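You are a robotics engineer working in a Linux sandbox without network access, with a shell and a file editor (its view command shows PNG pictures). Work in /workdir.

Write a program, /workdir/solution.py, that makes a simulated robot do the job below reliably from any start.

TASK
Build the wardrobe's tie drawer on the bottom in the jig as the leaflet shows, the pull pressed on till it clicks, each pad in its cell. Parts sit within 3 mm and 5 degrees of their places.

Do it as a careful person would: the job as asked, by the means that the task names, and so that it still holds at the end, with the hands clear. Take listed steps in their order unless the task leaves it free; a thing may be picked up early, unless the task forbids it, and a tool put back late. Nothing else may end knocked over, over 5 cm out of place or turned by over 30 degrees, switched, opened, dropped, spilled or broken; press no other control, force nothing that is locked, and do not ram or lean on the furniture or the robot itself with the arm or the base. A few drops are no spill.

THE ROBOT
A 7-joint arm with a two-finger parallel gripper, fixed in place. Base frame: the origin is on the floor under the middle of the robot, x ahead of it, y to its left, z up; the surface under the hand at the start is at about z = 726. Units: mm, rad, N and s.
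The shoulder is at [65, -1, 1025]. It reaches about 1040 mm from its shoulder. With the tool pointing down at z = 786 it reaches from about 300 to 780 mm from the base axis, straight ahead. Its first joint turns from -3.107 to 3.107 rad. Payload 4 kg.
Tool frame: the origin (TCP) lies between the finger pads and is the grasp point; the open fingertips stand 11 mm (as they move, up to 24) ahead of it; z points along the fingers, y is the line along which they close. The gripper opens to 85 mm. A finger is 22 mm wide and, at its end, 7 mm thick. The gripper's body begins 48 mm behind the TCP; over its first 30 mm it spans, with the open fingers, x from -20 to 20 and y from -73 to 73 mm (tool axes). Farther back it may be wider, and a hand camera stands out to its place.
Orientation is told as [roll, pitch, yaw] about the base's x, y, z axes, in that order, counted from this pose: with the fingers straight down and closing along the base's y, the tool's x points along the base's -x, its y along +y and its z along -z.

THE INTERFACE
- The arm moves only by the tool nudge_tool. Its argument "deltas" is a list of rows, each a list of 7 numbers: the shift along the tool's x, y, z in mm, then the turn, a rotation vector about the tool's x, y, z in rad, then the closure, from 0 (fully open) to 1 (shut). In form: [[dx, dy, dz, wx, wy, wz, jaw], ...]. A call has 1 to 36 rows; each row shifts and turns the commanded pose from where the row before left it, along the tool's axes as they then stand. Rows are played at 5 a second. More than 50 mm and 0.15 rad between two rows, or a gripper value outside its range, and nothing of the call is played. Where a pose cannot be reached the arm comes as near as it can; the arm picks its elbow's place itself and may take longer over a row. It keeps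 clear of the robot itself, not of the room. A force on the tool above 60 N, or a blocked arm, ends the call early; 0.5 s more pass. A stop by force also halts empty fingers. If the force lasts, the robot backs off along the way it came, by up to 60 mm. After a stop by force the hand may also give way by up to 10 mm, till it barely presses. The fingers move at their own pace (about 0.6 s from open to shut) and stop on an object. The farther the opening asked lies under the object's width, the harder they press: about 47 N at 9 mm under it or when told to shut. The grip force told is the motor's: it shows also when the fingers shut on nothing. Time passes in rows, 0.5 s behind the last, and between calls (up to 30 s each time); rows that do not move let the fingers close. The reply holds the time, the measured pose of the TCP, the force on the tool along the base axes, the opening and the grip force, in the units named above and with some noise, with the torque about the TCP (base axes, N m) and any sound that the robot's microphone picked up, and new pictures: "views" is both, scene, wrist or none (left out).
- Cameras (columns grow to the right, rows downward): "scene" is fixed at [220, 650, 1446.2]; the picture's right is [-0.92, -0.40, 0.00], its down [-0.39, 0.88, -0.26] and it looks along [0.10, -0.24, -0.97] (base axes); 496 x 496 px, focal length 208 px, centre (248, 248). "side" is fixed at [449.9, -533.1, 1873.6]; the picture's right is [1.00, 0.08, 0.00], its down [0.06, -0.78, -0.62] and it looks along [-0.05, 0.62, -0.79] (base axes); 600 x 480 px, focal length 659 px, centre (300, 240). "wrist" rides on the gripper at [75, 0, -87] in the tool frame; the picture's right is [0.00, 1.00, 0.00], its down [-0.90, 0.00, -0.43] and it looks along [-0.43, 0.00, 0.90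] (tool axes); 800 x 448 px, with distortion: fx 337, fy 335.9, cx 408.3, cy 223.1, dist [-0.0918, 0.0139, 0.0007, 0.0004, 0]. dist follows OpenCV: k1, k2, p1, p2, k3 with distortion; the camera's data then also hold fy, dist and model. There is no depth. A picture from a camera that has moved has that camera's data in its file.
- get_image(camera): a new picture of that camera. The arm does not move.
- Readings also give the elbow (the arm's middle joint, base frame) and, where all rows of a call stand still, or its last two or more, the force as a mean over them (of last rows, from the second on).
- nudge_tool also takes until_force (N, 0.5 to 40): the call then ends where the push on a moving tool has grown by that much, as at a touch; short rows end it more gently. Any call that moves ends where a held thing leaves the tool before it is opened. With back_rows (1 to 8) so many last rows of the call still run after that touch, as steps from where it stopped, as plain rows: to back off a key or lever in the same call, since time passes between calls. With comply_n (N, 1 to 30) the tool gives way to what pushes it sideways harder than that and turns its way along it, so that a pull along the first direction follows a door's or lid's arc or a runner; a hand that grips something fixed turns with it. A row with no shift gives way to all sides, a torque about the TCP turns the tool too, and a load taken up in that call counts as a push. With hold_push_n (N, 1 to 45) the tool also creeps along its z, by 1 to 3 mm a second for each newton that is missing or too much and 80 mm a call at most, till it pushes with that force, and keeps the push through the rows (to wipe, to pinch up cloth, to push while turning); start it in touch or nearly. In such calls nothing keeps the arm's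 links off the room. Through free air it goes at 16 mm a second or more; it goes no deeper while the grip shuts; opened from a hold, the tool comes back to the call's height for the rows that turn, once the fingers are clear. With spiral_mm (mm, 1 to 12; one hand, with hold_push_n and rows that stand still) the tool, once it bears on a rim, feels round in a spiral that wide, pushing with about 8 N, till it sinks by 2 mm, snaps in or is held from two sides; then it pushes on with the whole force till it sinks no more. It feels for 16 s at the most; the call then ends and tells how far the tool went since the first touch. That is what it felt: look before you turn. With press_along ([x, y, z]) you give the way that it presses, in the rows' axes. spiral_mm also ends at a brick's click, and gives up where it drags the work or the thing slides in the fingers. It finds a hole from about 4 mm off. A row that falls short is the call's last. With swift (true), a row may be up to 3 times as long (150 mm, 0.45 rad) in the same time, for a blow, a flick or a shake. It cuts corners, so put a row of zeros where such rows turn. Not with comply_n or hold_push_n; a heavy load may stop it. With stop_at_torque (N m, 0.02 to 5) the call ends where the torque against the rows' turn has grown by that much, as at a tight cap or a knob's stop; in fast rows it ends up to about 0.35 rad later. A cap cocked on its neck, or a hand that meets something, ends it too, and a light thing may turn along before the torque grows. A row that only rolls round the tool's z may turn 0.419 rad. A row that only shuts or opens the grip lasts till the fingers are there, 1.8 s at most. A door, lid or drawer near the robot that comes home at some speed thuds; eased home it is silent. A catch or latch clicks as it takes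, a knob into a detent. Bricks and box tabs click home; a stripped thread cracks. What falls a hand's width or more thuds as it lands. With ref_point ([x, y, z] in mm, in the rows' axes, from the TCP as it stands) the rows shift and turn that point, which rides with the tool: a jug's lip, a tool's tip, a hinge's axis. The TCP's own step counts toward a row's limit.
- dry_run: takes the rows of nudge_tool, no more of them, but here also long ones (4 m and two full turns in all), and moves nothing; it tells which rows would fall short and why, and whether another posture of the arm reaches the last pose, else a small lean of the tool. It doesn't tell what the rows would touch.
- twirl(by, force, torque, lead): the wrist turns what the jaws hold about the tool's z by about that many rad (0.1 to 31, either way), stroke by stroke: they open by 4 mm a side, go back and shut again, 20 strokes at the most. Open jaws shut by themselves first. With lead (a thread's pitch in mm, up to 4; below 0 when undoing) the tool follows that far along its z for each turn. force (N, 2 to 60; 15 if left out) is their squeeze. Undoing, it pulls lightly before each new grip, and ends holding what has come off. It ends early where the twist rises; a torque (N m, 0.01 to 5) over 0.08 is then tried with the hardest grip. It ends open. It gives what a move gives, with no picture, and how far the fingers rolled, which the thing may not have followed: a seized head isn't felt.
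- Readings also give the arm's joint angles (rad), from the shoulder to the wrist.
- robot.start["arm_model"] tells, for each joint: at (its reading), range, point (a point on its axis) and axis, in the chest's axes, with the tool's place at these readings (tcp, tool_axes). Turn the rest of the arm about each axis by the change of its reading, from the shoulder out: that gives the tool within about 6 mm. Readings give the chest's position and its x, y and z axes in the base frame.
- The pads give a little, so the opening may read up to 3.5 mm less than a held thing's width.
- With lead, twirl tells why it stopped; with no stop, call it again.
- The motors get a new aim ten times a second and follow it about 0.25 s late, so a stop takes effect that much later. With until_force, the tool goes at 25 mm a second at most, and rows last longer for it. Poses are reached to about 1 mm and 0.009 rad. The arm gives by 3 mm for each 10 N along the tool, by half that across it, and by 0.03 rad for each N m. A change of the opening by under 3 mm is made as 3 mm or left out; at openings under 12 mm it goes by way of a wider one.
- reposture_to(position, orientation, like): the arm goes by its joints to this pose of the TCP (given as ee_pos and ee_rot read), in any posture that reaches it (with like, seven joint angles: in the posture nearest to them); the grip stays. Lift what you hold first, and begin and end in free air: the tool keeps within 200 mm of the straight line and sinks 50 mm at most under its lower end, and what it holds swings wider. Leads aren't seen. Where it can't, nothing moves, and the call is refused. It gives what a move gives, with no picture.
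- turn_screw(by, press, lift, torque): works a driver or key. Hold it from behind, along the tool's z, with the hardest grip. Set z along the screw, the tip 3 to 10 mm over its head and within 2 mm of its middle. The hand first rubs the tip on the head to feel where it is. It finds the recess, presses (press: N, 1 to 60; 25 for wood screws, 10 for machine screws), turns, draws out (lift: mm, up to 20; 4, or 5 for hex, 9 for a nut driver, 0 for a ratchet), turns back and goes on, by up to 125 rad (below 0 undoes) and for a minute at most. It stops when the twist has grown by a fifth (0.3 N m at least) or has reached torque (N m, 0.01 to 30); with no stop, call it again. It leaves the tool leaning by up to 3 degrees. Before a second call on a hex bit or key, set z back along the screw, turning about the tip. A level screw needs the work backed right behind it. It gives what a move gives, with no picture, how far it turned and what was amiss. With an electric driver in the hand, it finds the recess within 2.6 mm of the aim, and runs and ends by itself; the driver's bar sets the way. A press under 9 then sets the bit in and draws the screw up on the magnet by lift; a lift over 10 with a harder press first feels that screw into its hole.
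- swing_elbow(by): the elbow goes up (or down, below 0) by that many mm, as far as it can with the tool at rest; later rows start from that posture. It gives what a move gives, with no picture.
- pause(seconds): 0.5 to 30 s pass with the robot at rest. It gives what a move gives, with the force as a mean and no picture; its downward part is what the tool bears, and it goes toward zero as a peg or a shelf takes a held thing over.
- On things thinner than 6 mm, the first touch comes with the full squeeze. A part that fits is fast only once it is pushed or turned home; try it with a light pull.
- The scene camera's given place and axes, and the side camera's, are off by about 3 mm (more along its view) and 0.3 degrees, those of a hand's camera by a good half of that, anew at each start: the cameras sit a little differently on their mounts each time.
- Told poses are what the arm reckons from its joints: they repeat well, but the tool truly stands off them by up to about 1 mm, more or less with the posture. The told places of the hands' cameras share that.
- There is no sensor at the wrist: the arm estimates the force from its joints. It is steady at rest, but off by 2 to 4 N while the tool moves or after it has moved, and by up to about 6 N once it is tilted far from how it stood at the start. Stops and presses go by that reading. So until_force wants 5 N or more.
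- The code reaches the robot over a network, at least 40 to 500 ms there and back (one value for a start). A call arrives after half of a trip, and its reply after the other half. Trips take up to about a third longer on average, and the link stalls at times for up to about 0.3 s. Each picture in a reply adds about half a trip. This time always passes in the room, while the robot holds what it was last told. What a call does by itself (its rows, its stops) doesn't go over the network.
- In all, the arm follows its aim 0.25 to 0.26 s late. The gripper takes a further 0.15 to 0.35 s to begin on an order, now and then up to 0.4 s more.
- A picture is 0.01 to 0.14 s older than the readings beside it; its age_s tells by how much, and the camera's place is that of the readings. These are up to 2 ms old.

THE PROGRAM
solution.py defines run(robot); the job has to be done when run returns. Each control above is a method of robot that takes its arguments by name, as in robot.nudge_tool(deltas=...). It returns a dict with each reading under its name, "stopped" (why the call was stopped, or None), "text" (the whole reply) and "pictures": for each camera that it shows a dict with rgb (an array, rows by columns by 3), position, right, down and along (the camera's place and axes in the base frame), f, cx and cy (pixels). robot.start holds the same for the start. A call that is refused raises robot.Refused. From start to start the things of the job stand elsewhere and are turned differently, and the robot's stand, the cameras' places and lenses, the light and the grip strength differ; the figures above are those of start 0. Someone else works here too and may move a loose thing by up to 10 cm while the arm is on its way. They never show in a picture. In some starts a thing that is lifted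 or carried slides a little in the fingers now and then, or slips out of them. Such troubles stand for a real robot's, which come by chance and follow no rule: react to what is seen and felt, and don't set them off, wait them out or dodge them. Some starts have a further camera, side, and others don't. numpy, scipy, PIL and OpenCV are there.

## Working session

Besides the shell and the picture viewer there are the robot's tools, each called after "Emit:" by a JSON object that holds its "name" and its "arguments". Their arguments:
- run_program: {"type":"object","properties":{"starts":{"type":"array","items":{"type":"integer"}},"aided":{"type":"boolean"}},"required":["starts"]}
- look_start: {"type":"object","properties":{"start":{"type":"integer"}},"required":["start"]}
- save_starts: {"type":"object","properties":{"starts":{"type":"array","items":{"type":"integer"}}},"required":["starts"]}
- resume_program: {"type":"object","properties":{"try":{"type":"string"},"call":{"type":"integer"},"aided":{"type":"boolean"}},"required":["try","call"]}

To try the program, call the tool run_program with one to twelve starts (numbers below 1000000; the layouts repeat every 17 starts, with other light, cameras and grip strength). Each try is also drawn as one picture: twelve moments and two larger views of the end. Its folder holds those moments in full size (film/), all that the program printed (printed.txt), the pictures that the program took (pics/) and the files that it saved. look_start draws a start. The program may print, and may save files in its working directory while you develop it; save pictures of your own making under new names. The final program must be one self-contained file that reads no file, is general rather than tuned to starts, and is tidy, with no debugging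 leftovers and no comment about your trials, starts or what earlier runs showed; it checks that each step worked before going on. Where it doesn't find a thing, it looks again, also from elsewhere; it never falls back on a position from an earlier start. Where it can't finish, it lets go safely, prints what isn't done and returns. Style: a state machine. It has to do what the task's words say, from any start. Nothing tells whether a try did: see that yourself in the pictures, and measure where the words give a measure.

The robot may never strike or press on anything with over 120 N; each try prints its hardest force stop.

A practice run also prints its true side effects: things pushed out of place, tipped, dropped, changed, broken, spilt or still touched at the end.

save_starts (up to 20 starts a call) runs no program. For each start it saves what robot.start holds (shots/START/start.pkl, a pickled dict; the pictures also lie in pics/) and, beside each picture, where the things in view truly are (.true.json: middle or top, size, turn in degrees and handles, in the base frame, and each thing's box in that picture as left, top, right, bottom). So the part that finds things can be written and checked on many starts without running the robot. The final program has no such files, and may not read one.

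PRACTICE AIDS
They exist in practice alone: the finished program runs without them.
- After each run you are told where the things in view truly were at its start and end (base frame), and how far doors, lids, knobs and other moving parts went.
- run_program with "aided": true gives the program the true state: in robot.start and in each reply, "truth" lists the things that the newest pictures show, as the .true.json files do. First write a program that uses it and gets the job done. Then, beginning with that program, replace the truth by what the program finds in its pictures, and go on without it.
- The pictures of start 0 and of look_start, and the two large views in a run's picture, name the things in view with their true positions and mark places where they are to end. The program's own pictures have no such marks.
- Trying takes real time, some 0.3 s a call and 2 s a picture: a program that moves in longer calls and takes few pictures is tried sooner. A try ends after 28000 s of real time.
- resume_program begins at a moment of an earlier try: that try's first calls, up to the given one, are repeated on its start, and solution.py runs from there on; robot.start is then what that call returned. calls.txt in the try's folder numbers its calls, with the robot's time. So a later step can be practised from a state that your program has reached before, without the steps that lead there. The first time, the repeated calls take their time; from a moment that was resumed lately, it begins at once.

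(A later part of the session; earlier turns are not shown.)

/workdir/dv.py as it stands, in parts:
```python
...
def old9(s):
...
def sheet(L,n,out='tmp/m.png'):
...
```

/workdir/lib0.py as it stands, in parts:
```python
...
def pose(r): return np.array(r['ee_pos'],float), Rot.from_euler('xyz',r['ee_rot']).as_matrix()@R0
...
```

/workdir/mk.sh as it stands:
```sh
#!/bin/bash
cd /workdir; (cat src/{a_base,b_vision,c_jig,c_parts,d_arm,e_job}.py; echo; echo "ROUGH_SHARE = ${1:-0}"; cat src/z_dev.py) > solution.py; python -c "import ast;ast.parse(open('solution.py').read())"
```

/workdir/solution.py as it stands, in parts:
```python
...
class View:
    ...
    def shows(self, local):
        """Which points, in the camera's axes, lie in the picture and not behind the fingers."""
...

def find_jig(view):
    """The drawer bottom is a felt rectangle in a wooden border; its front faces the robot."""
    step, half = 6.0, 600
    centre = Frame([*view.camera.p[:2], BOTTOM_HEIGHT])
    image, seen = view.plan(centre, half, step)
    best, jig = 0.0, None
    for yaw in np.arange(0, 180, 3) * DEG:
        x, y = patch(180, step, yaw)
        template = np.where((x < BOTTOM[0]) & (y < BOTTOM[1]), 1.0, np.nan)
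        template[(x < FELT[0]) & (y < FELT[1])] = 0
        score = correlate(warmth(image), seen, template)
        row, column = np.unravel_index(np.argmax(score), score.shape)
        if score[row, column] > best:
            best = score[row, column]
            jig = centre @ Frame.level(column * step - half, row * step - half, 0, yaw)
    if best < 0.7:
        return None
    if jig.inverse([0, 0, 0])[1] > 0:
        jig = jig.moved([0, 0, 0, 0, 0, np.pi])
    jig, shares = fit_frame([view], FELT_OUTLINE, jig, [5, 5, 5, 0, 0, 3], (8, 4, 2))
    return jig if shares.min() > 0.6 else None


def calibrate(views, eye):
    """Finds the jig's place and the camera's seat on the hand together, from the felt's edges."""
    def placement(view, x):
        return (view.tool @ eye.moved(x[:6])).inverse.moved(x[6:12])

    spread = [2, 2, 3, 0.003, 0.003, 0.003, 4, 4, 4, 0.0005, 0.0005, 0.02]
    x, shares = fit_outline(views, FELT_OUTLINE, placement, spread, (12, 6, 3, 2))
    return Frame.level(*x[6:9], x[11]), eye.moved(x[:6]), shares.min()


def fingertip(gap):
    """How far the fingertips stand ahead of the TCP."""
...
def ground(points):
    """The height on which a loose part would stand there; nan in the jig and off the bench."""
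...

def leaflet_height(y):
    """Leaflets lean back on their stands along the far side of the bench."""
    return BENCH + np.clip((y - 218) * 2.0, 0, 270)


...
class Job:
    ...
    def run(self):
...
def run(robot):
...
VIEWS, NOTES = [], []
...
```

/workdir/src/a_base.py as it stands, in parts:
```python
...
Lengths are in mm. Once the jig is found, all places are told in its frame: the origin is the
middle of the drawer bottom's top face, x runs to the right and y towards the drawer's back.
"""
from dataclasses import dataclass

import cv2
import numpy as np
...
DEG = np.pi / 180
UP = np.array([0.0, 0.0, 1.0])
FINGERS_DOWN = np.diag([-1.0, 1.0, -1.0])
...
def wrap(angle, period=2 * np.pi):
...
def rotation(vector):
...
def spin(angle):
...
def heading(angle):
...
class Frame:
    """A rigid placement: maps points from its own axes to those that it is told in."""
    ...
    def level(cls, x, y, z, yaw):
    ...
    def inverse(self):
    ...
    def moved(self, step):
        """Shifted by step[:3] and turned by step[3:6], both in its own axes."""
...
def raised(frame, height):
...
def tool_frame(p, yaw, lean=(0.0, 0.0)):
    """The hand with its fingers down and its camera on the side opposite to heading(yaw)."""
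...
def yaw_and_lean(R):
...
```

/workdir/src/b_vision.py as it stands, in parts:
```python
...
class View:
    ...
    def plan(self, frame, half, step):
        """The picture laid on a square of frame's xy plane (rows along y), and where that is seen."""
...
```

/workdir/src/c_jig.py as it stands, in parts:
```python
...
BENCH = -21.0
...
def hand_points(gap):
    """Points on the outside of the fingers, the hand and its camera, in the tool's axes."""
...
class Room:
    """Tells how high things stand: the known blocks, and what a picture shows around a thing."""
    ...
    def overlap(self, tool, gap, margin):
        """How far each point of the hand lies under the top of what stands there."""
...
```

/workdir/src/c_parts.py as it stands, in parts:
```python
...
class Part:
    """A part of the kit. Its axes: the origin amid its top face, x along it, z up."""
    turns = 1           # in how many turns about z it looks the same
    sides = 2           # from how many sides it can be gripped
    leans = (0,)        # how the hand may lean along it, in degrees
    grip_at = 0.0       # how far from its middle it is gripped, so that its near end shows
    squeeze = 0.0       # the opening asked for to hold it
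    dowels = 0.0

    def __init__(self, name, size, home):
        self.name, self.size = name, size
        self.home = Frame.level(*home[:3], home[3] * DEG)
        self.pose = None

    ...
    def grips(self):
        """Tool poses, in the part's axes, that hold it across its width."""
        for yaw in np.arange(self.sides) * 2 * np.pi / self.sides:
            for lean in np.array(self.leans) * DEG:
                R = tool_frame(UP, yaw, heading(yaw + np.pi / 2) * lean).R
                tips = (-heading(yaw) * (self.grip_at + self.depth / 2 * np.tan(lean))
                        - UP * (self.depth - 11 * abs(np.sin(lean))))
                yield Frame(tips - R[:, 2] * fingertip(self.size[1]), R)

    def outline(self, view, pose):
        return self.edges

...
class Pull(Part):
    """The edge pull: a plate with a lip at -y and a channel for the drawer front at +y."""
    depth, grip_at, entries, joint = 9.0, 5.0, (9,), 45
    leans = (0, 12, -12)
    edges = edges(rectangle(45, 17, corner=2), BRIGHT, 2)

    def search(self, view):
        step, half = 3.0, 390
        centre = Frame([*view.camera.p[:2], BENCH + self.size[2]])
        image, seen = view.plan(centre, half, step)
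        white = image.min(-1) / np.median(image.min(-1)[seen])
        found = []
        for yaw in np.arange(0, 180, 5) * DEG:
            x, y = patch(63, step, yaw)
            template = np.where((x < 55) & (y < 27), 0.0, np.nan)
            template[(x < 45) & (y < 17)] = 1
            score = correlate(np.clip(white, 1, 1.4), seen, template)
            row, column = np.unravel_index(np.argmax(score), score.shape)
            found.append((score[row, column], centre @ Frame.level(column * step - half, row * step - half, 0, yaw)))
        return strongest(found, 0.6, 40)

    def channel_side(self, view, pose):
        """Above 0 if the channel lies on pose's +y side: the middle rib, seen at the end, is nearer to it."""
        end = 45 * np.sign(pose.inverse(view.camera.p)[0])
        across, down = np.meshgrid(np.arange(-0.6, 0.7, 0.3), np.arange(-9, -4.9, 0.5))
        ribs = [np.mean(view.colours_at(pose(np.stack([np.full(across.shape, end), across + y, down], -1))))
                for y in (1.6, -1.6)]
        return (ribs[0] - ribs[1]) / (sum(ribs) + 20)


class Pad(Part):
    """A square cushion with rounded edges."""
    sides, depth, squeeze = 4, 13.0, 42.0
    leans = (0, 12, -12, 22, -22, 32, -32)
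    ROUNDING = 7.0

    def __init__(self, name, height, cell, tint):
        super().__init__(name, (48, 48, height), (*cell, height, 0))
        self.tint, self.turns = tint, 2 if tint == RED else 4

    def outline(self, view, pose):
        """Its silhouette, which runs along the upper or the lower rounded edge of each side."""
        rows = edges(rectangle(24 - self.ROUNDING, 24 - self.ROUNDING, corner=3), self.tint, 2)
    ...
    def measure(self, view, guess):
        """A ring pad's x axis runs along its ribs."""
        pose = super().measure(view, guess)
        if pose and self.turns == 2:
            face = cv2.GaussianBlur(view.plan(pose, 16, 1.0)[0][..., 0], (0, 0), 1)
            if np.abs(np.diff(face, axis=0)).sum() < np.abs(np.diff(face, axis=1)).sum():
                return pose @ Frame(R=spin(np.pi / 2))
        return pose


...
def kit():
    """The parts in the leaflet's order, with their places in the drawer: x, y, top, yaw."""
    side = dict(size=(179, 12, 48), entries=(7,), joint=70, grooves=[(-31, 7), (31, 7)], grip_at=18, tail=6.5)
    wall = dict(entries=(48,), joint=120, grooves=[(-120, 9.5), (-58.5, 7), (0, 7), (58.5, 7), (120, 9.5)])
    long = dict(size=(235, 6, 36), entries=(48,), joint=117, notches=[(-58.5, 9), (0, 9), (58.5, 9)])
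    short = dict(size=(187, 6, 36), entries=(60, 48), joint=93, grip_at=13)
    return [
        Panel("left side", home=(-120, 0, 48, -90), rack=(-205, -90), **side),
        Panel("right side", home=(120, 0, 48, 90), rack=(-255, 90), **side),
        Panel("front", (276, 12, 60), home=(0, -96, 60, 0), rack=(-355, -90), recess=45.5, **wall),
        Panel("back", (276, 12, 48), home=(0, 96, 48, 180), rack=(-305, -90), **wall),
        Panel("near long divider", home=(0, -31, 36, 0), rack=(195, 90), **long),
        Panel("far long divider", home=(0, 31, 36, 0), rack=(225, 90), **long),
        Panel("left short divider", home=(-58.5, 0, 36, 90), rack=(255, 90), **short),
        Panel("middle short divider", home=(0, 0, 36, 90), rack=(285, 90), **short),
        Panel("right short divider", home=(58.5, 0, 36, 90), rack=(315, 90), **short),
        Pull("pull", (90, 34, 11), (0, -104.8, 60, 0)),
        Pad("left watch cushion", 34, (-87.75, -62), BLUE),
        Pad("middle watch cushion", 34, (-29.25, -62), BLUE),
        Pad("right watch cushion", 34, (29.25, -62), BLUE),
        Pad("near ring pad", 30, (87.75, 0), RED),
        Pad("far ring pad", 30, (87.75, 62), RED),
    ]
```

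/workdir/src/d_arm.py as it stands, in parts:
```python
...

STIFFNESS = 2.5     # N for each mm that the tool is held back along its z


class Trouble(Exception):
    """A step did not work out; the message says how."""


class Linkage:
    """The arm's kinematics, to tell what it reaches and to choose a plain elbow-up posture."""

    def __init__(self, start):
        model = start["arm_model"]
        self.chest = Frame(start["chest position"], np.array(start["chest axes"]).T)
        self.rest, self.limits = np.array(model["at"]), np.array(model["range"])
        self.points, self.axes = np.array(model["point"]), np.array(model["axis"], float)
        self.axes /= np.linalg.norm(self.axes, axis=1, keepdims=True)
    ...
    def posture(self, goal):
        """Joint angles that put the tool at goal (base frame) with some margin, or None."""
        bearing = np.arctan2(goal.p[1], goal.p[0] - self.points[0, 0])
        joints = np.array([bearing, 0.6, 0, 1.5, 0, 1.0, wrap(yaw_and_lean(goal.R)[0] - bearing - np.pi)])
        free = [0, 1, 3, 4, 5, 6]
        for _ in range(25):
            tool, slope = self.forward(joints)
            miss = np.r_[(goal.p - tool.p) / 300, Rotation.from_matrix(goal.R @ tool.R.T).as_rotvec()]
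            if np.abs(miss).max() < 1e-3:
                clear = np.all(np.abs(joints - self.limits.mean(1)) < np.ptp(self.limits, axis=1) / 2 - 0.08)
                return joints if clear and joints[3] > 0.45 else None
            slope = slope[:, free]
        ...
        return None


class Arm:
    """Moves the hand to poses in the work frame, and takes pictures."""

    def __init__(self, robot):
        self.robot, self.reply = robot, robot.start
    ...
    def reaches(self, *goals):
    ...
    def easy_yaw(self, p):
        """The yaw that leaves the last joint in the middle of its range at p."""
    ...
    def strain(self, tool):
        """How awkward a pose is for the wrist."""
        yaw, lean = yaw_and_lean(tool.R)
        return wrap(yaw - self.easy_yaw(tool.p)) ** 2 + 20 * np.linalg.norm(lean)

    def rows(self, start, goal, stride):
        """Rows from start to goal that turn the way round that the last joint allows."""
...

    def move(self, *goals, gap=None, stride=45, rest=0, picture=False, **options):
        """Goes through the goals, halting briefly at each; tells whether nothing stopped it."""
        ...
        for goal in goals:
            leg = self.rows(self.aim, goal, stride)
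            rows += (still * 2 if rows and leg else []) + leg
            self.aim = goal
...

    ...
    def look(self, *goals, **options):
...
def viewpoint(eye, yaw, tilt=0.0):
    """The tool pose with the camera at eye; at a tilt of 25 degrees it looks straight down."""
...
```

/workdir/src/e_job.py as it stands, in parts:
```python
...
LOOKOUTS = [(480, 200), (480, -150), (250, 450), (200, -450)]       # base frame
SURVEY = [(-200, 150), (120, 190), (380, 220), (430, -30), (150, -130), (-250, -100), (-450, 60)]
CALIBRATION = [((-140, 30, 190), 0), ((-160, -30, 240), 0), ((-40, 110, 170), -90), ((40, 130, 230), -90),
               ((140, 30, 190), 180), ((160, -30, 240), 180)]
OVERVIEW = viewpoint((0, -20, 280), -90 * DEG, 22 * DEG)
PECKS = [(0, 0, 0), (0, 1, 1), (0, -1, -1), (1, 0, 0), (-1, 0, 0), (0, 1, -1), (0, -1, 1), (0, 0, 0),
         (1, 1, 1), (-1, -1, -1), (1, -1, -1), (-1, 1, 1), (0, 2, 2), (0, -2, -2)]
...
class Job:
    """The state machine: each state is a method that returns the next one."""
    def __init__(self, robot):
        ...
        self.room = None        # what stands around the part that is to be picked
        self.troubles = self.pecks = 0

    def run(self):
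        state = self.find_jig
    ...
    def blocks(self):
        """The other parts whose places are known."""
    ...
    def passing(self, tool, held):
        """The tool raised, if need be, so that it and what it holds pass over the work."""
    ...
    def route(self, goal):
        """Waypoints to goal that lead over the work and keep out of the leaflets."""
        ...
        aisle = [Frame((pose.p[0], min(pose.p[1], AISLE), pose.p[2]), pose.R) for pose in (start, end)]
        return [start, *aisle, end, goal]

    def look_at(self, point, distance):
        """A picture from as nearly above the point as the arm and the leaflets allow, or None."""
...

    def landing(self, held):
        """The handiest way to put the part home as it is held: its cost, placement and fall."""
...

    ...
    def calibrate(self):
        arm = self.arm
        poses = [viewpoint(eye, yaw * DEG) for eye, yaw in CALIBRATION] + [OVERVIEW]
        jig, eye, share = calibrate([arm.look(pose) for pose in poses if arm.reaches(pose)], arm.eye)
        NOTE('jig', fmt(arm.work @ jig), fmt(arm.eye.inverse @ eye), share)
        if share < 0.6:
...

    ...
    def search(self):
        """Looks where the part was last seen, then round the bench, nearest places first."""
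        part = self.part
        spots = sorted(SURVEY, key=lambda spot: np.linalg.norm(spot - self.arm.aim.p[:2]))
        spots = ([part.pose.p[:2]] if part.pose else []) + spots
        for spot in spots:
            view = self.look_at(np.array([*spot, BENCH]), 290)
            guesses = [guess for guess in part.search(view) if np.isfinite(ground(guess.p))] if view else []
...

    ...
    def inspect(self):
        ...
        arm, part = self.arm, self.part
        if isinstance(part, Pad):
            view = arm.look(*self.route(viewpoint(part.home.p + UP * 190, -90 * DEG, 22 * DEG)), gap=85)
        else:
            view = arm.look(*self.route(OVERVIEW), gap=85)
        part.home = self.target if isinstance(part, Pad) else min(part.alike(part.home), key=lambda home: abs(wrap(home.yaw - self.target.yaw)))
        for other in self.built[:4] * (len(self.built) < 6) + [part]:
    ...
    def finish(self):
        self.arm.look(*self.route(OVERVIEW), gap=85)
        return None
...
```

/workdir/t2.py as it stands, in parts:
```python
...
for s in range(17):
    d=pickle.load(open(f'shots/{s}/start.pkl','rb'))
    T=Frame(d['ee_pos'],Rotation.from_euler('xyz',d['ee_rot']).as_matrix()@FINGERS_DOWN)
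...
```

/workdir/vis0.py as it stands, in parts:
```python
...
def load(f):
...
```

```bash
cd /workdir && cat > t7.py <<'E'
from dv import *
exec(open('src/e_job.py').read())
L=[]
for s in (0,2,3,5,7,9,12,14,15,16):
    V,jig,eye,T=old9(s)
    st=pickle.load(open(f'shots/{s}/start.pkl','rb'))
    class R: start=st
    job=Job(R); arm=job.arm; arm.work=jig; K=kit()
    for p in K[:10]: p.pose=p.home
    for name,p,yaw in T:
        k={'watch cushion':10,'ring pad':13,'edge pull':9}.get(name)
        if 'back' in name and p[2]<10: k=3
        if k is None: continue
        part=kit()[k]; job.todo=[part]+(kit()[4:9] if k==3 else []); job.built=K[:min(k,10)]
        part.pose=Frame.level(p[0],p[1],BENCH+part.size[2],yaw*DEG)
        v=min([V[t] for t in ('s0','s1','s2','s3')],key=lambda v:np.linalg.norm(v.camera.p[:2]-p[:2]))
        room=Room(job.blocks(),v,part.block); ways=[]
        for grip in part.grips():
            tool=part.pose@grip
            if arm.reaches(tool, job.passing(tool, grip.inverse), raised(tool, 60)):
                cr=max(room.overlap(Frame(tool.p + shift, tool.R), part.gap, 1).max() for shift in ((0, 0, 0), (0, 0, 60), (0, -40, 60)))
                la=job.landing(grip.inverse)
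                ways.append((3*max(0,cr)+arm.strain(tool)+la[0],cr,la[2],tool))
        ways.sort(key=lambda w:w[0]); c,cr,fall,tool=ways[0]; y,l=yaw_and_lean(tool.R)
        if c>12 or p[1]>200:
            print(s,name,p[:2].round(),len(ways),'cost %.1f crowd %.1f fall %.0f yaw %.0f lean %.0f'%(c,cr,fall,y/DEG,np.linalg.norm(l)/DEG))
            im=v.plan(Frame(room.centre),210,1.5)[0][::-1,:,::-1].astype(np.uint8).copy()
            m=cv2.resize(room.clutter[::-1],im.shape[:2],interpolation=cv2.INTER_NEAREST)
            for lev,col in ((BENCH+1,(0,255,255)),(BENCH+36,(0,0,255))): cv2.drawContours(im,cv2.findContours((m>lev).astype(np.uint8),cv2.RETR_LIST,cv2.CHAIN_APPROX_NONE)[0],-1,col,1)
            for q in tool(hand_points(part.gap)): cv2.circle(im,(int(140+(q[0]-room.centre[0])/1.5),int(140-(q[1]-room.centre[1])/1.5)),1,(0,255,0),-1)
            cv2.putText(im,f'{s} {c:.0f}',(4,14),0,.5,(255,0,255),2); L.append(im)
sheet(L[:20],5)
E
time python t7.py
```

```text
Traceback (most recent call last):
  File "/workdir/t7.py", line 24, in <module>
    ways.sort(key=lambda w:w[0]); c,cr,fall,tool=ways[0]; y,l=yaw_and_lean(tool.R)
                                                 ~~~~^^^
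IndexError: list index out of range

real	0m0.982s
user	0m0.870s
sys	0m0.139s
```

```bash
cd /workdir && sed -i 's/^        ways.sort(key=lambda w:w\[0\]);/        if not ways: print("UNREACH",s,name,p,np.hypot(*jig(p)[:2]));continue\n        ways.sort(key=lambda w:w[0]);/' t7.py && time python t7.py
```

```text
UNREACH 0 beech drawer back [-190.70713937  149.57883525    2.72152264] 727.0770248054879
0 ring pad [328. 289.] 4 cost 506.5 crowd 158.7 fall 31 yaw -77 lean 32
0 ring pad [ -5. 165.] 18 cost 53.3 crowd 15.2 fall 19 yaw -23 lean 0
0 edge pull [205. 132.] 6 cost 95.4 crowd 31.3 fall 0 yaw -108 lean 0
2 watch cushion [347. 173.] 8 cost 22.8 crowd -23.6 fall 27 yaw -74 lean 22
2 ring pad [426.  84.] 12 cost 16.4 crowd -19.8 fall 31 yaw -144 lean 12
2 ring pad [229. 167.] 12 cost 15.6 crowd -19.8 fall 19 yaw -85 lean 12
2 edge pull [-272.  144.] 2 cost 16.5 crowd -3.6 fall 0 yaw 162 lean 12
3 beech drawer back [-423.    7.] 2 cost 28.4 crowd 8.3 fall 0 yaw -108 lean 0
3 watch cushion [308. 292.] 5 cost 502.8 crowd 162.5 fall 27 yaw -102 lean 12
3 watch cushion [455. -93.] 28 cost 40.9 crowd 11.2 fall 27 yaw -108 lean 0
3 ring pad [492. 162.] 12 cost 15.6 crowd -19.8 fall 19 yaw -150 lean 12
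5 watch cushion [344. 192.] 16 cost 12.3 crowd -23.8 fall 27 yaw 112 lean 0
5 watch cushion [ 195. -168.] 18 cost 40.5 crowd 11.2 fall 27 yaw -110 lean 0
5 ring pad [ 87. 190.] 24 cost 32.8 crowd 2.9 fall 19 yaw -19 lean 22
7 watch cushion [ 377. -132.] 23 cost 40.5 crowd 11.2 fall 27 yaw -141 lean 0
7 watch cushion [214. 178.] 12 cost 15.6 crowd -23.8 fall 27 yaw -69 lean 12
7 ring pad [415. 119.] 10 cost 15.7 crowd -19.8 fall 19 yaw -91 lean 12
7 ring pad [293. 273.] 2 cost 462.3 crowd 144.3 fall 19 yaw -122 lean 32
9 edge pull [-78. 170.] 6 cost 20.6 crowd 5.3 fall 0 yaw -15 lean 0
12 beech drawer back [-392.   96.] 2 cost 27.5 crowd 8.3 fall 0 yaw -85 lean 0
12 watch cushion [ 290. -143.] 20 cost 41.0 crowd 11.2 fall 27 yaw -100 lean 0
12 ring pad [275. 264.] 18 cost 382.9 crowd 122.2 fall 31 yaw -110 lean 12
12 ring pad [-15. 168.] 28 cost 53.0 crowd 15.2 fall 19 yaw -121 lean 0
14 watch cushion [391.  75.] 10 cost 15.3 crowd -23.8 fall 27 yaw -134 lean 12
14 watch cushion [ 390. -137.] 21 cost 40.4 crowd 11.2 fall 27 yaw -141 lean 0
14 watch cushion [274. 277.] 2 cost 536.4 crowd 167.3 fall 39 yaw -142 lean 32
14 ring pad [490.   1.] 10 cost 24.0 crowd -19.6 fall 19 yaw 150 lean 22
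14 edge pull [-237.  153.] 2 cost 12.6 crowd -3.6 fall 0 yaw -148 lean 12
15 watch cushion [269. 312.] 2 cost 575.3 crowd 182.0 fall 27 yaw -92 lean 32
15 ring pad [169. 171.] 16 cost 53.5 crowd 15.2 fall 31 yaw -112 lean 0
UNREACH 15 edge pull [-107.12699073  178.06459522  -16.52451477] 773.4371338382971
UNREACH 16 beech drawer back [-448.82742527   -7.08796008    2.26056121] 786.0159031470038
16 watch cushion [260. 188.] 6 cost 15.4 crowd -23.8 fall 27 yaw -91 lean 12
16 ring pad [ 150. -167.] 23 cost 23.3 crowd -3.2 fall 31 yaw -70 lean 22
UNREACH 16 edge pull [-96.80301972 190.25392067 -16.73943879] 781.0723397995861
real	0m19.600s
user	0m19.578s
sys	0m0.189s
```

View /workdir/tmp/m.png

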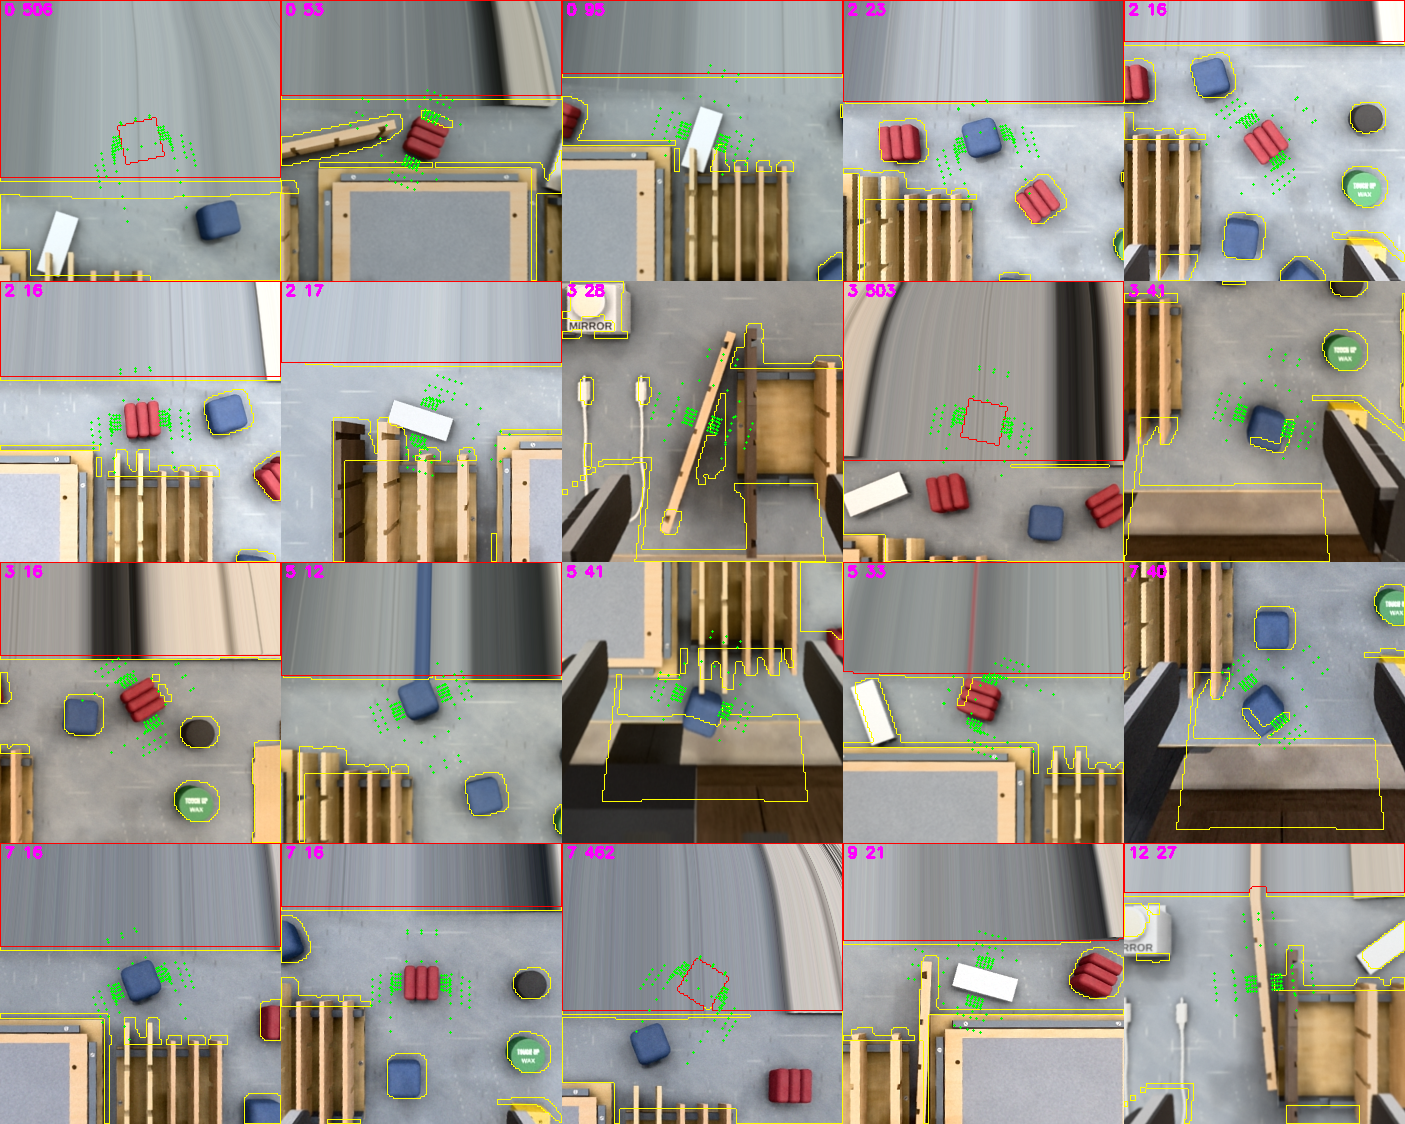

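```bash
cd /workdir && cat > t8.py <<'E'
from dv import *
st=pickle.load(open('shots/0/start.pkl','rb')); K=Linkage(st)
print(K.limits.round(2).tolist()); print(K.points.round(0).tolist(), K.rest)
src=open('src/d_arm.py').read()
for m in (0.45,0.3,0.15):
    exec(src[src.index('class Linkage'):src.index('class Arm')].replace('0.45',str(m))); K=Linkage(st)
    for lean in (0,12,22,32):
        out=[]
        for z in (0,30,90,125,160):
            ok=[r for r in range(200,950,5) if K.posture(tool_frame((K.points[0,0]+r,0,741+z),np.pi,heading(1.5*np.pi)*lean*DEG)) is not None]
            out.append((z,min(ok),max(ok)))
        print(m,lean,out)
for s in range(17):
    st=pickle.load(open(f'shots/{s}/start.pkl','rb')); K=Linkage(st)
    T=json.load(open(f'shots/{s}/pics/000_side.true.json' if glob.glob(f'shots/{s}/pics/000_side.true.json') else f'shots/{s}/pics/000_scene.true.json'))
    T=T if isinstance(T,list) else T['things']
    p0=K.chest(K.points[0])
    o=[]
    for t in T:
        d=np.array(t['centre'][:2])-p0[:2]; r=np.hypot(*d)
        if r>690 and t['size'][0]!=48: o.append('%s r=%.0f rel=%.0f'%(t['name'][-10:],r,wrap(t['yaw']-np.degrees(np.arctan2(d[1],d[0])),180)))
    print(s,p0.round(0),o)
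E
python t8.py
```

```text
[[-3.05, 3.05], [-2.2, 2.2], [-3.05, 3.05], [0.03, 2.53], [-3.05, 3.05], [-2.04, 2.04], [-3.05, 3.05]]
[[60.0, 0.0, -128.0], [65.0, -1.0, 0.0], [89.0, 62.0, 199.0], [101.0, 130.0, 398.0], [146.0, 327.0, 348.0], [171.0, 427.0, 323.0], [171.0, 427.0, 155.0]] [ 1.30446  0.32899 -0.01204  1.48388  0.00367  1.3282   1.82527]
0.45 0 [(0, 270, 715), (30, 265, 715), (90, 245, 705), (125, 225, 700), (160, 200, 690)]
0.45 12 [(0, 335, 780), (30, 330, 775), (90, 310, 770), (125, 295, 765), (160, 265, 755)]
0.45 22 [(0, 385, 830), (30, 385, 830), (90, 370, 825), (125, 355, 820), (160, 330, 810)]
0.45 32 [(0, 435, 880), (30, 435, 880), (90, 425, 875), (125, 415, 870), (160, 395, 865)]
0.3 0 [(0, 270, 725), (30, 265, 720), (90, 245, 715), (125, 225, 710), (160, 200, 700)]
0.3 12 [(0, 335, 790), (30, 330, 785), (90, 310, 780), (125, 295, 775), (160, 265, 765)]
0.3 22 [(0, 385, 840), (30, 385, 840), (90, 370, 835), (125, 355, 830), (160, 330, 820)]
0.3 32 [(0, 435, 890), (30, 435, 890), (90, 425, 885), (125, 415, 880), (160, 395, 875)]
0.15 0 [(0, 270, 730), (30, 265, 730), (90, 245, 720), (125, 225, 715), (160, 200, 705)]
0.15 12 [(0, 335, 795), (30, 330, 795), (90, 310, 785), (125, 295, 780), (160, 265, 775)]
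0.15 22 [(0, 385, 845), (30, 385, 845), (90, 370, 840), (125, 355, 835), (160, 330, 830)]
0.15 32 [(0, 435, 895), (30, 435, 895), (90, 425, 890), (125, 415, 885), (160, 395, 880)]
0 [ 60.  -0. 897.] ['rawer back r=708 rel=73']
1 [ 60.   0. 897.] []
2 [ 60.   0. 896.] ['edge pull r=740 rel=47']
3 [ 60.   0. 896.] []
4 [ 60.   0. 896.] []
5 [ 60.   0. 896.] []
6 [ 60.   0. 896.] ['edge pull r=699 rel=79']
7 [ 60.   0. 896.] ['edge pull r=708 rel=-50']
8 [ 60.   0. 897.] []
9 [ 60.   0. 896.] []
10 [ 60.   0. 896.] []
11 [ 60.   0. 897.] []
12 [ 60.  -0. 896.] []
13 [ 60.   0. 896.] []
14 [ 60.  -0. 897.] ['edge pull r=715 rel=-77']
15 [ 60.   0. 896.] ['rawer back r=691 rel=-41', 'awer front r=725 rel=-44', 'edge pull r=746 rel=68']
16 [ 60.   0. 896.] ['rawer back r=788 rel=-22', 'awer front r=725 rel=-44', 'edge pull r=753 rel=-85']
```

```bash
cd /workdir && python - <<'E'
p='src/d_arm.py'; s=open(p).read()
s=s.replace("joints[3] > 0.45","joints[3] > 0.33")
s=s.replace("return wrap(yaw - self.easy_yaw(tool.p)) ** 2 + 20 * np.linalg.norm(lean)","return wrap(yaw - self.easy_yaw(tool.p)) ** 2 + 20 * np.linalg.norm(lean) + 100 * abs(tool.R[2, 1])")
open(p,'w').write(s)
p='src/c_parts.py'; s=open(p).read()
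s=s.replace("    leans = (0,)        # how the hand may lean along it, in degrees\n","    leans = (0, 10, -10, 20, -20)       # how the hand may lean along it, in degrees\n    rolls = (0,)        # and how it may lean across it\n")
a=s.index("        for yaw in np.arange(self.sides)"); b=s.index("    def outline(self, view, pose):\n        return self.edges")
s=s[:a]+'''        for side, lean, roll in product(range(self.sides), np.radians(self.leans), np.radians(self.rolls)):
            yaw = 2 * np.pi * side / self.sides
            R = spin(yaw) @ rotation([roll, 0, 0]) @ rotation([0, lean, 0]) @ FINGERS_DOWN
            depth = self.depth - 11 * abs(np.sin(lean)) - self.size[1] / 2 * abs(np.sin(roll))
            tips = -heading(yaw) * (self.grip_at + self.depth / 2 * np.tan(lean)) - UP * depth
            yield Frame(tips - R[:, 2] * fingertip(self.size[1]), R)

'''+s[b:]
s=s.replace("    leans = (0, 12, -12)\n","    rolls = (0, 5, -5, 9, -9)\n")
s=s.replace("    leans = (0, 12, -12, 22, -22, 32, -32)\n","    leans, rolls = (0, 12, -12, 22, -22, 32, -32), (0, 8, -8)\n")
open(p,'w').write(s)
p='src/a_base.py'; s=open(p).read()
s=s.replace("from dataclasses import dataclass\n","from dataclasses import dataclass\nfrom itertools import product\n")
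open(p,'w').write(s)
E
./mk.sh 0
cat > mock.py <<'E'
import pickle,sys,json,glob,time
src=open('solution.py').read(); exec(src)
np.set_printoptions(suppress=True)
def mock(s):
    st=pickle.load(open(f'shots/{s}/start.pkl','rb')); K=Linkage(st)
    T=[]
    for f in glob.glob(f'shots/{s}/pics/*.true.json'):
        for t in json.load(open(f))['things']:
            if not any(t['centre']==u['centre'] for u in T): T.append(t)
    b=[t for t in T if t['name']=='drawer bottom'][0]; J=Frame.level(*b['centre'][:2],741,b['yaw']*DEG)
    loose=[(t['name'],J.inverse@Frame.level(*t['centre'][:2],t['foot_top_z'][1],t['yaw']*DEG)) for t in T]
    class R:
        start=st; Refused=KeyError; t=0; short=0; n=0
        pose=Frame(st['ee_pos'],Rotation.from_euler('xyz',st['ee_rot']).as_matrix()@FINGERS_DOWN); op=85
        def rep(r,force=0):
            d=dict(st); d.update(ee_pos=r.pose.p,ee_rot=Rotation.from_matrix(r.pose.R@FINGERS_DOWN).as_euler('xyz'),opening=r.op,grasp_force=force,text='click',clock=r.t); return d
        def nudge_tool(r,deltas,views,**k):
            bad=0
            for d in deltas:
                assert np.linalg.norm(d[:3])<50 and np.linalg.norm(d[3:6])<.15
                r.pose=r.pose.moved(np.array(d[:6]))
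                if any(d[:6]) and r.t>3 and K.posture(r.pose) is None: bad+=1
            if bad: print('   short',bad,job.todo and job.part.name,[n for n in NOTES if n.startswith('##')][-1].split()[1],(J.inverse@r.pose).p.round())
            r.t+=len(deltas)*.2+.8; r.op=85*(1-deltas[-1][6]); f=0; r.n+=views!='none'
            if job.todo and r.op<job.part.size[1]: r.op=job.part.size[1]; f=30
            return r.rep(f)
        def reposture_to(r,position,orientation,like):
            r.pose=Frame(position,Rotation.from_euler('xyz',orientation).as_matrix()@FINGERS_DOWN); r.t+=5; return r.rep()
    g=globals(); g['find_jig']=lambda v:J; g['calibrate']=lambda V,e:(Frame(),e,1)
    def mine(p): return [(i,f) for i,(n,f) in enumerate(loose) if n.split()[-1] in p.name and np.isfinite(ground(f.p))]
    def search(p,v): return [f for i,f in mine(p) if v.shows(v.camera.inverse(f.p))]
    def measure(p,v,q):
        for i,f in mine(p):
            if np.linalg.norm(f.p[:2]-q.p[:2])<8:
                if v.camera.p[2]<190: loose.pop(i)
                return q
    for C in (Panel,Pull,Pad): C.search=search; C.measure=measure; C.follow=lambda p,v,q:q; C.fit=lambda p,v,q,*a:(q,np.ones(2))
    Arm.press=lambda a,f:0
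    Room0=g.setdefault('Room0',Room); g['leaflet_height']=lambda y:BENCH+0*y; g['Room']=lambda b,v=None,t=None:Room0(b)
    r=R(); job=Job(r); job.run(); print(s,'time',round(r.t),'pics',r.n)
for s in map(int,sys.argv[1:]): mock(s)
E
time python mock.py 0 2 5 7 15 16 2>&1 | tail -60
```

```text
The drawer is built.
0 time 469 pics 125
Traceback (most recent call last):
  File "/workdir/mock.py", line 41, in <module>
    for s in map(int,sys.argv[1:]): mock(s)
                                    ~~~~^^^
  File "/workdir/mock.py", line 10, in mock
    b=[t for t in T if t['name']=='drawer bottom'][0]; J=Frame.level(*b['centre'][:2],741,b['yaw']*DEG)
      ~~~~~~~~~~~~~~~~~~~~~~~~~~~~~~~~~~~~~~~~~~~~^^^
IndexError: list index out of range
real	0m11.473s
user	0m11.334s
sys	0m0.144s
```

```bash
cd /workdir && sed -i "s/^    b=\[t for t in T if t\['name'\]=='drawer bottom'\]\[0\]; J=.*/    b=[t for t in T if t['name']=='long divider']; J=Frame.level(*np.mean([t['centre'][:2] for t in b],0),741,(b[0]['yaw']-90)*DEG).moved([-210,0,0,0,0,0])/" mock.py && time python mock.py 1 2 3 5 7 12 14 15 16 2>&1 | tail -70
```

```text
   short 8 right watch cushion search [-250. -100.  161.]
right watch cushion: it is nowhere to be seen
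right watch cushion: it is nowhere to be seen
   short 2 right watch cushion finish [ -0. -57. 171.]
Not done: right watch cushion, near ring pad, far ring pad
1 time 420 pics 113
The drawer is built.
2 time 459 pics 122
   short 5 pull search [-228. -122.  158.]
   short 1 left watch cushion inspect [-88. -99. 115.]
   short 5 middle watch cushion search [ 150. -130.  161.]
   short 1 middle watch cushion inspect [-29. -99. 115.]
   short 4 right watch cushion search [ 150. -130.  161.]
   short 5 right watch cushion search [-228. -122.  158.]
   short 1 right watch cushion inspect [ 29. -99. 115.]
   short 3 near ring pad search [ 150. -130.  161.]
   short 5 near ring pad search [-228. -122.  158.]
The drawer is built.
3 time 499 pics 131
   short 5 pull search [-228. -122.  158.]
   short 1 left watch cushion inspect [-88. -99. 115.]
   short 5 middle watch cushion search [ 150. -130.  161.]
   short 1 middle watch cushion inspect [-29. -99. 115.]
   short 4 right watch cushion search [ 150. -130.  161.]
   short 5 right watch cushion search [-228. -122.  158.]
   short 1 right watch cushion inspect [ 29. -99. 115.]
   short 3 near ring pad search [ 150. -130.  161.]
The drawer is built.
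5 time 454 pics 121
The drawer is built.
7 time 457 pics 121
   short 1 left side inspect [  0. -57. 171.]
   short 1 right side inspect [  0. -57. 171.]
   short 5 front inspect [  0. -57. 171.]
   short 1 back inspect [  0. -57. 171.]
   short 2 near long divider inspect [  0. -57. 171.]
   short 2 far long divider inspect [  0. -57. 171.]
   short 1 left short divider inspect [  0. -57. 171.]
   short 1 middle short divider inspect [  0. -57. 171.]
   short 1 right short divider approach [315.  13.  92.]
   short 1 right short divider inspect [  0. -57. 171.]
   short 2 pull search [ 162. -100.  158.]
   short 7 pull search [-226. -120.  158.]
   short 6 pull inspect [  0. -57. 171.]
   short 2 left watch cushion search [ 162. -100.  158.]
   short 1 left watch cushion inspect [-88. -99. 115.]
   short 6 middle watch cushion search [-226. -120.  158.]
   short 7 middle watch cushion search [ 162. -100.  158.]
   short 2 middle watch cushion inspect [-29. -99. 115.]
   short 4 right watch cushion search [ 162. -100.  158.]
   short 7 right watch cushion search [-226. -120.  158.]
   short 2 right watch cushion inspect [ 29. -99. 115.]
   short 4 near ring pad search [ 162. -100.  158.]
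   short 7 near ring pad search [-226. -120.  158.]
   short 4 near ring pad inspect [ 88. -37. 111.]
   short 2 far ring pad search [ 162. -100.  158.]
   short 2 [] finish [  0. -57. 171.]
The drawer is built.
12 time 479 pics 127
   short 1 right watch cushion lay_pad [ 29. -69. 119.]
The drawer is built.
14 time 475 pics 125
   short 2 right watch cushion lay_pad [ 29. -69. 119.]
   short 8 right watch cushion lay_pad [ 29. -69.  61.]
   short 2 right watch cushion lay_pad [ 29. -69.  91.]
   short 1 right watch cushion inspect [ 29. -99. 115.]
The drawer is built.
15 time 463 pics 121
The drawer is built.
16 time 459 pics 123
real	1m0.538s
user	1m0.614s
sys	0m0.099s
```

```bash
cd /workdir && python - <<'E'
p='src/d_arm.py'; s=open(p).read()
s=s.replace("joints[3] > 0.33 else","joints[3] > 0.33 and joints[5] > 0.2 else")
a=s.index("    def rows(self, start, goal, stride):"); b=s.index("    def move(self")
s=s[:a]+'''    def path(self, start, goal, stride):
        """Poses from start to goal that turn the way round that the last joint allows."""
        (yaw0, lean0), (yaw1, lean1) = yaw_and_lean(start.R), yaw_and_lean(goal.R)
        easy0, easy1 = self.easy_yaw(start.p), self.easy_yaw(goal.p)
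        turn = wrap(yaw1 - easy1) + wrap(easy1 - easy0) - wrap(yaw0 - easy0)
        if abs(wrap(turn)) < 0.3:
            turn = wrap(turn)
        count = int(0.999 + max(np.linalg.norm(goal.p - start.p) / stride,
                                (abs(turn) + np.linalg.norm(lean1 - lean0)) / 0.14))
        return [tool_frame(start.p + t * (goal.p - start.p), yaw0 + t * turn, lean0 + t * (lean1 - lean0))
                for t in np.linspace(0, 1, count + 1)]

    def detour(self, start, goal):
        """A waypoint amid the arm's range, if the straight way leads out of that range."""
        poses = self.path(start, goal, 45)
        if self.reaches(*poses[1:-1]):
            return []
        middle = poses[len(poses) // 2]
        radius = np.linalg.norm((self.work(middle.p) - self.linkage.points[0])[:2])
        return [Frame(middle.p + heading(self.easy_yaw(middle.p)) * (radius - EASY_RADIUS), middle.R)]

'''+s[b:]
s=s.replace('''            leg = self.rows(self.aim, goal, stride)
''','''            poses = self.path(self.aim, goal, stride)
            steps = [before.inverse @ after for before, after in zip(poses, poses[1:])]
            leg = [[*step.p, *Rotation.from_matrix(step.R).as_rotvec()] for step in steps]
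''')
s=s.replace("along its z\n\n\nclass Trouble","along its z\nEASY_RADIUS = 510.0\n\n\nclass Trouble")
open(p,'w').write(s)
p='src/e_job.py'; s=open(p).read()
s=s.replace("return [start, *aisle, end, goal]","return [start, aisle[0], *self.arm.detour(*aisle), aisle[1], end, goal]")
s=s.replace("OVERVIEW = viewpoint((0, -20, 280), -90 * DEG, 22 * DEG)\n","")
s=s.replace("SURVEY = [(-200, 150), (120, 190), (380, 220), (430, -30), (150, -130), (-250, -100), (-450, 60)]","SURVEY = [(-200, 150), (120, 190), (380, 220), (430, -30), (200, -120), (-250, -100), (-450, 60)]")
s=s.replace('''        poses = [viewpoint(eye, yaw * DEG) for eye, yaw in CALIBRATION] + [OVERVIEW]
        jig, eye, share = calibrate([arm.look(pose) for pose in poses if arm.reaches(pose)], arm.eye)
''','''        poses = [viewpoint(eye, yaw * DEG) for eye, yaw in CALIBRATION]
        jig, eye, share = calibrate([arm.look(pose) for pose in poses if arm.reaches(pose)] + [self.overview()], arm.eye)
''')
s=s.replace('''    def landing(self, held):''','''    def overview(self):
        return self.look_at(np.array([0, -30, 0]), 280)

    def landing(self, held):''')
s=s.replace('''        if isinstance(part, Pad):
            view = arm.look(*self.route(viewpoint(part.home.p + UP * 190, -90 * DEG, 22 * DEG)), gap=85)
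        else:
            view = arm.look(*self.route(OVERVIEW), gap=85)
''','''        view = self.look_at(part.home.p, 200) if isinstance(part, Pad) else self.overview()
''')
s=s.replace("self.arm.look(*self.route(OVERVIEW), gap=85)","self.overview()")
s=s.replace('''        spots = sorted(SURVEY, key=lambda spot: np.linalg.norm(spot - self.arm.aim.p[:2]))
        spots = ([part.pose.p[:2]] if part.pose else []) + spots
        for spot in spots:
''','''        for spot in ([tuple(part.pose.p[:2])] if part.pose else []) + self.survey:
            if spot in self.survey:
                self.survey = [*self.survey[self.survey.index(spot):], *self.survey[:self.survey.index(spot)]]
''')
s=s.replace("then round the bench, nearest places first.","then round the bench from where the last search ended.")
s=s.replace("        self.troubles = self.pecks = 0\n\n    def run","        self.survey = SURVEY\n        self.troubles = self.pecks = 0\n\n    def run")
open(p,'w').write(s)
E
./mk.sh 0; time python mock.py 3 5 12 14 15 16 0 2>&1 | tail -40
```

```text
The drawer is built.
3 time 480 pics 125
The drawer is built.
5 time 451 pics 120
The drawer is built.
12 time 460 pics 124
The drawer is built.
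14 time 463 pics 116
   short 6 left watch cushion lay_pad [-88. -69. 119.]
The drawer is built.
15 time 463 pics 116
The drawer is built.
16 time 460 pics 120
The drawer is built.
0 time 480 pics 124
real	1m8.843s
user	1m8.209s
sys	0m0.126s
```

```bash
cd /workdir && ./mk.sh 0.5 && df -h /workdir | tail -1
```

```text
/dev/vda        252G  2.0G   80G   3% /
```

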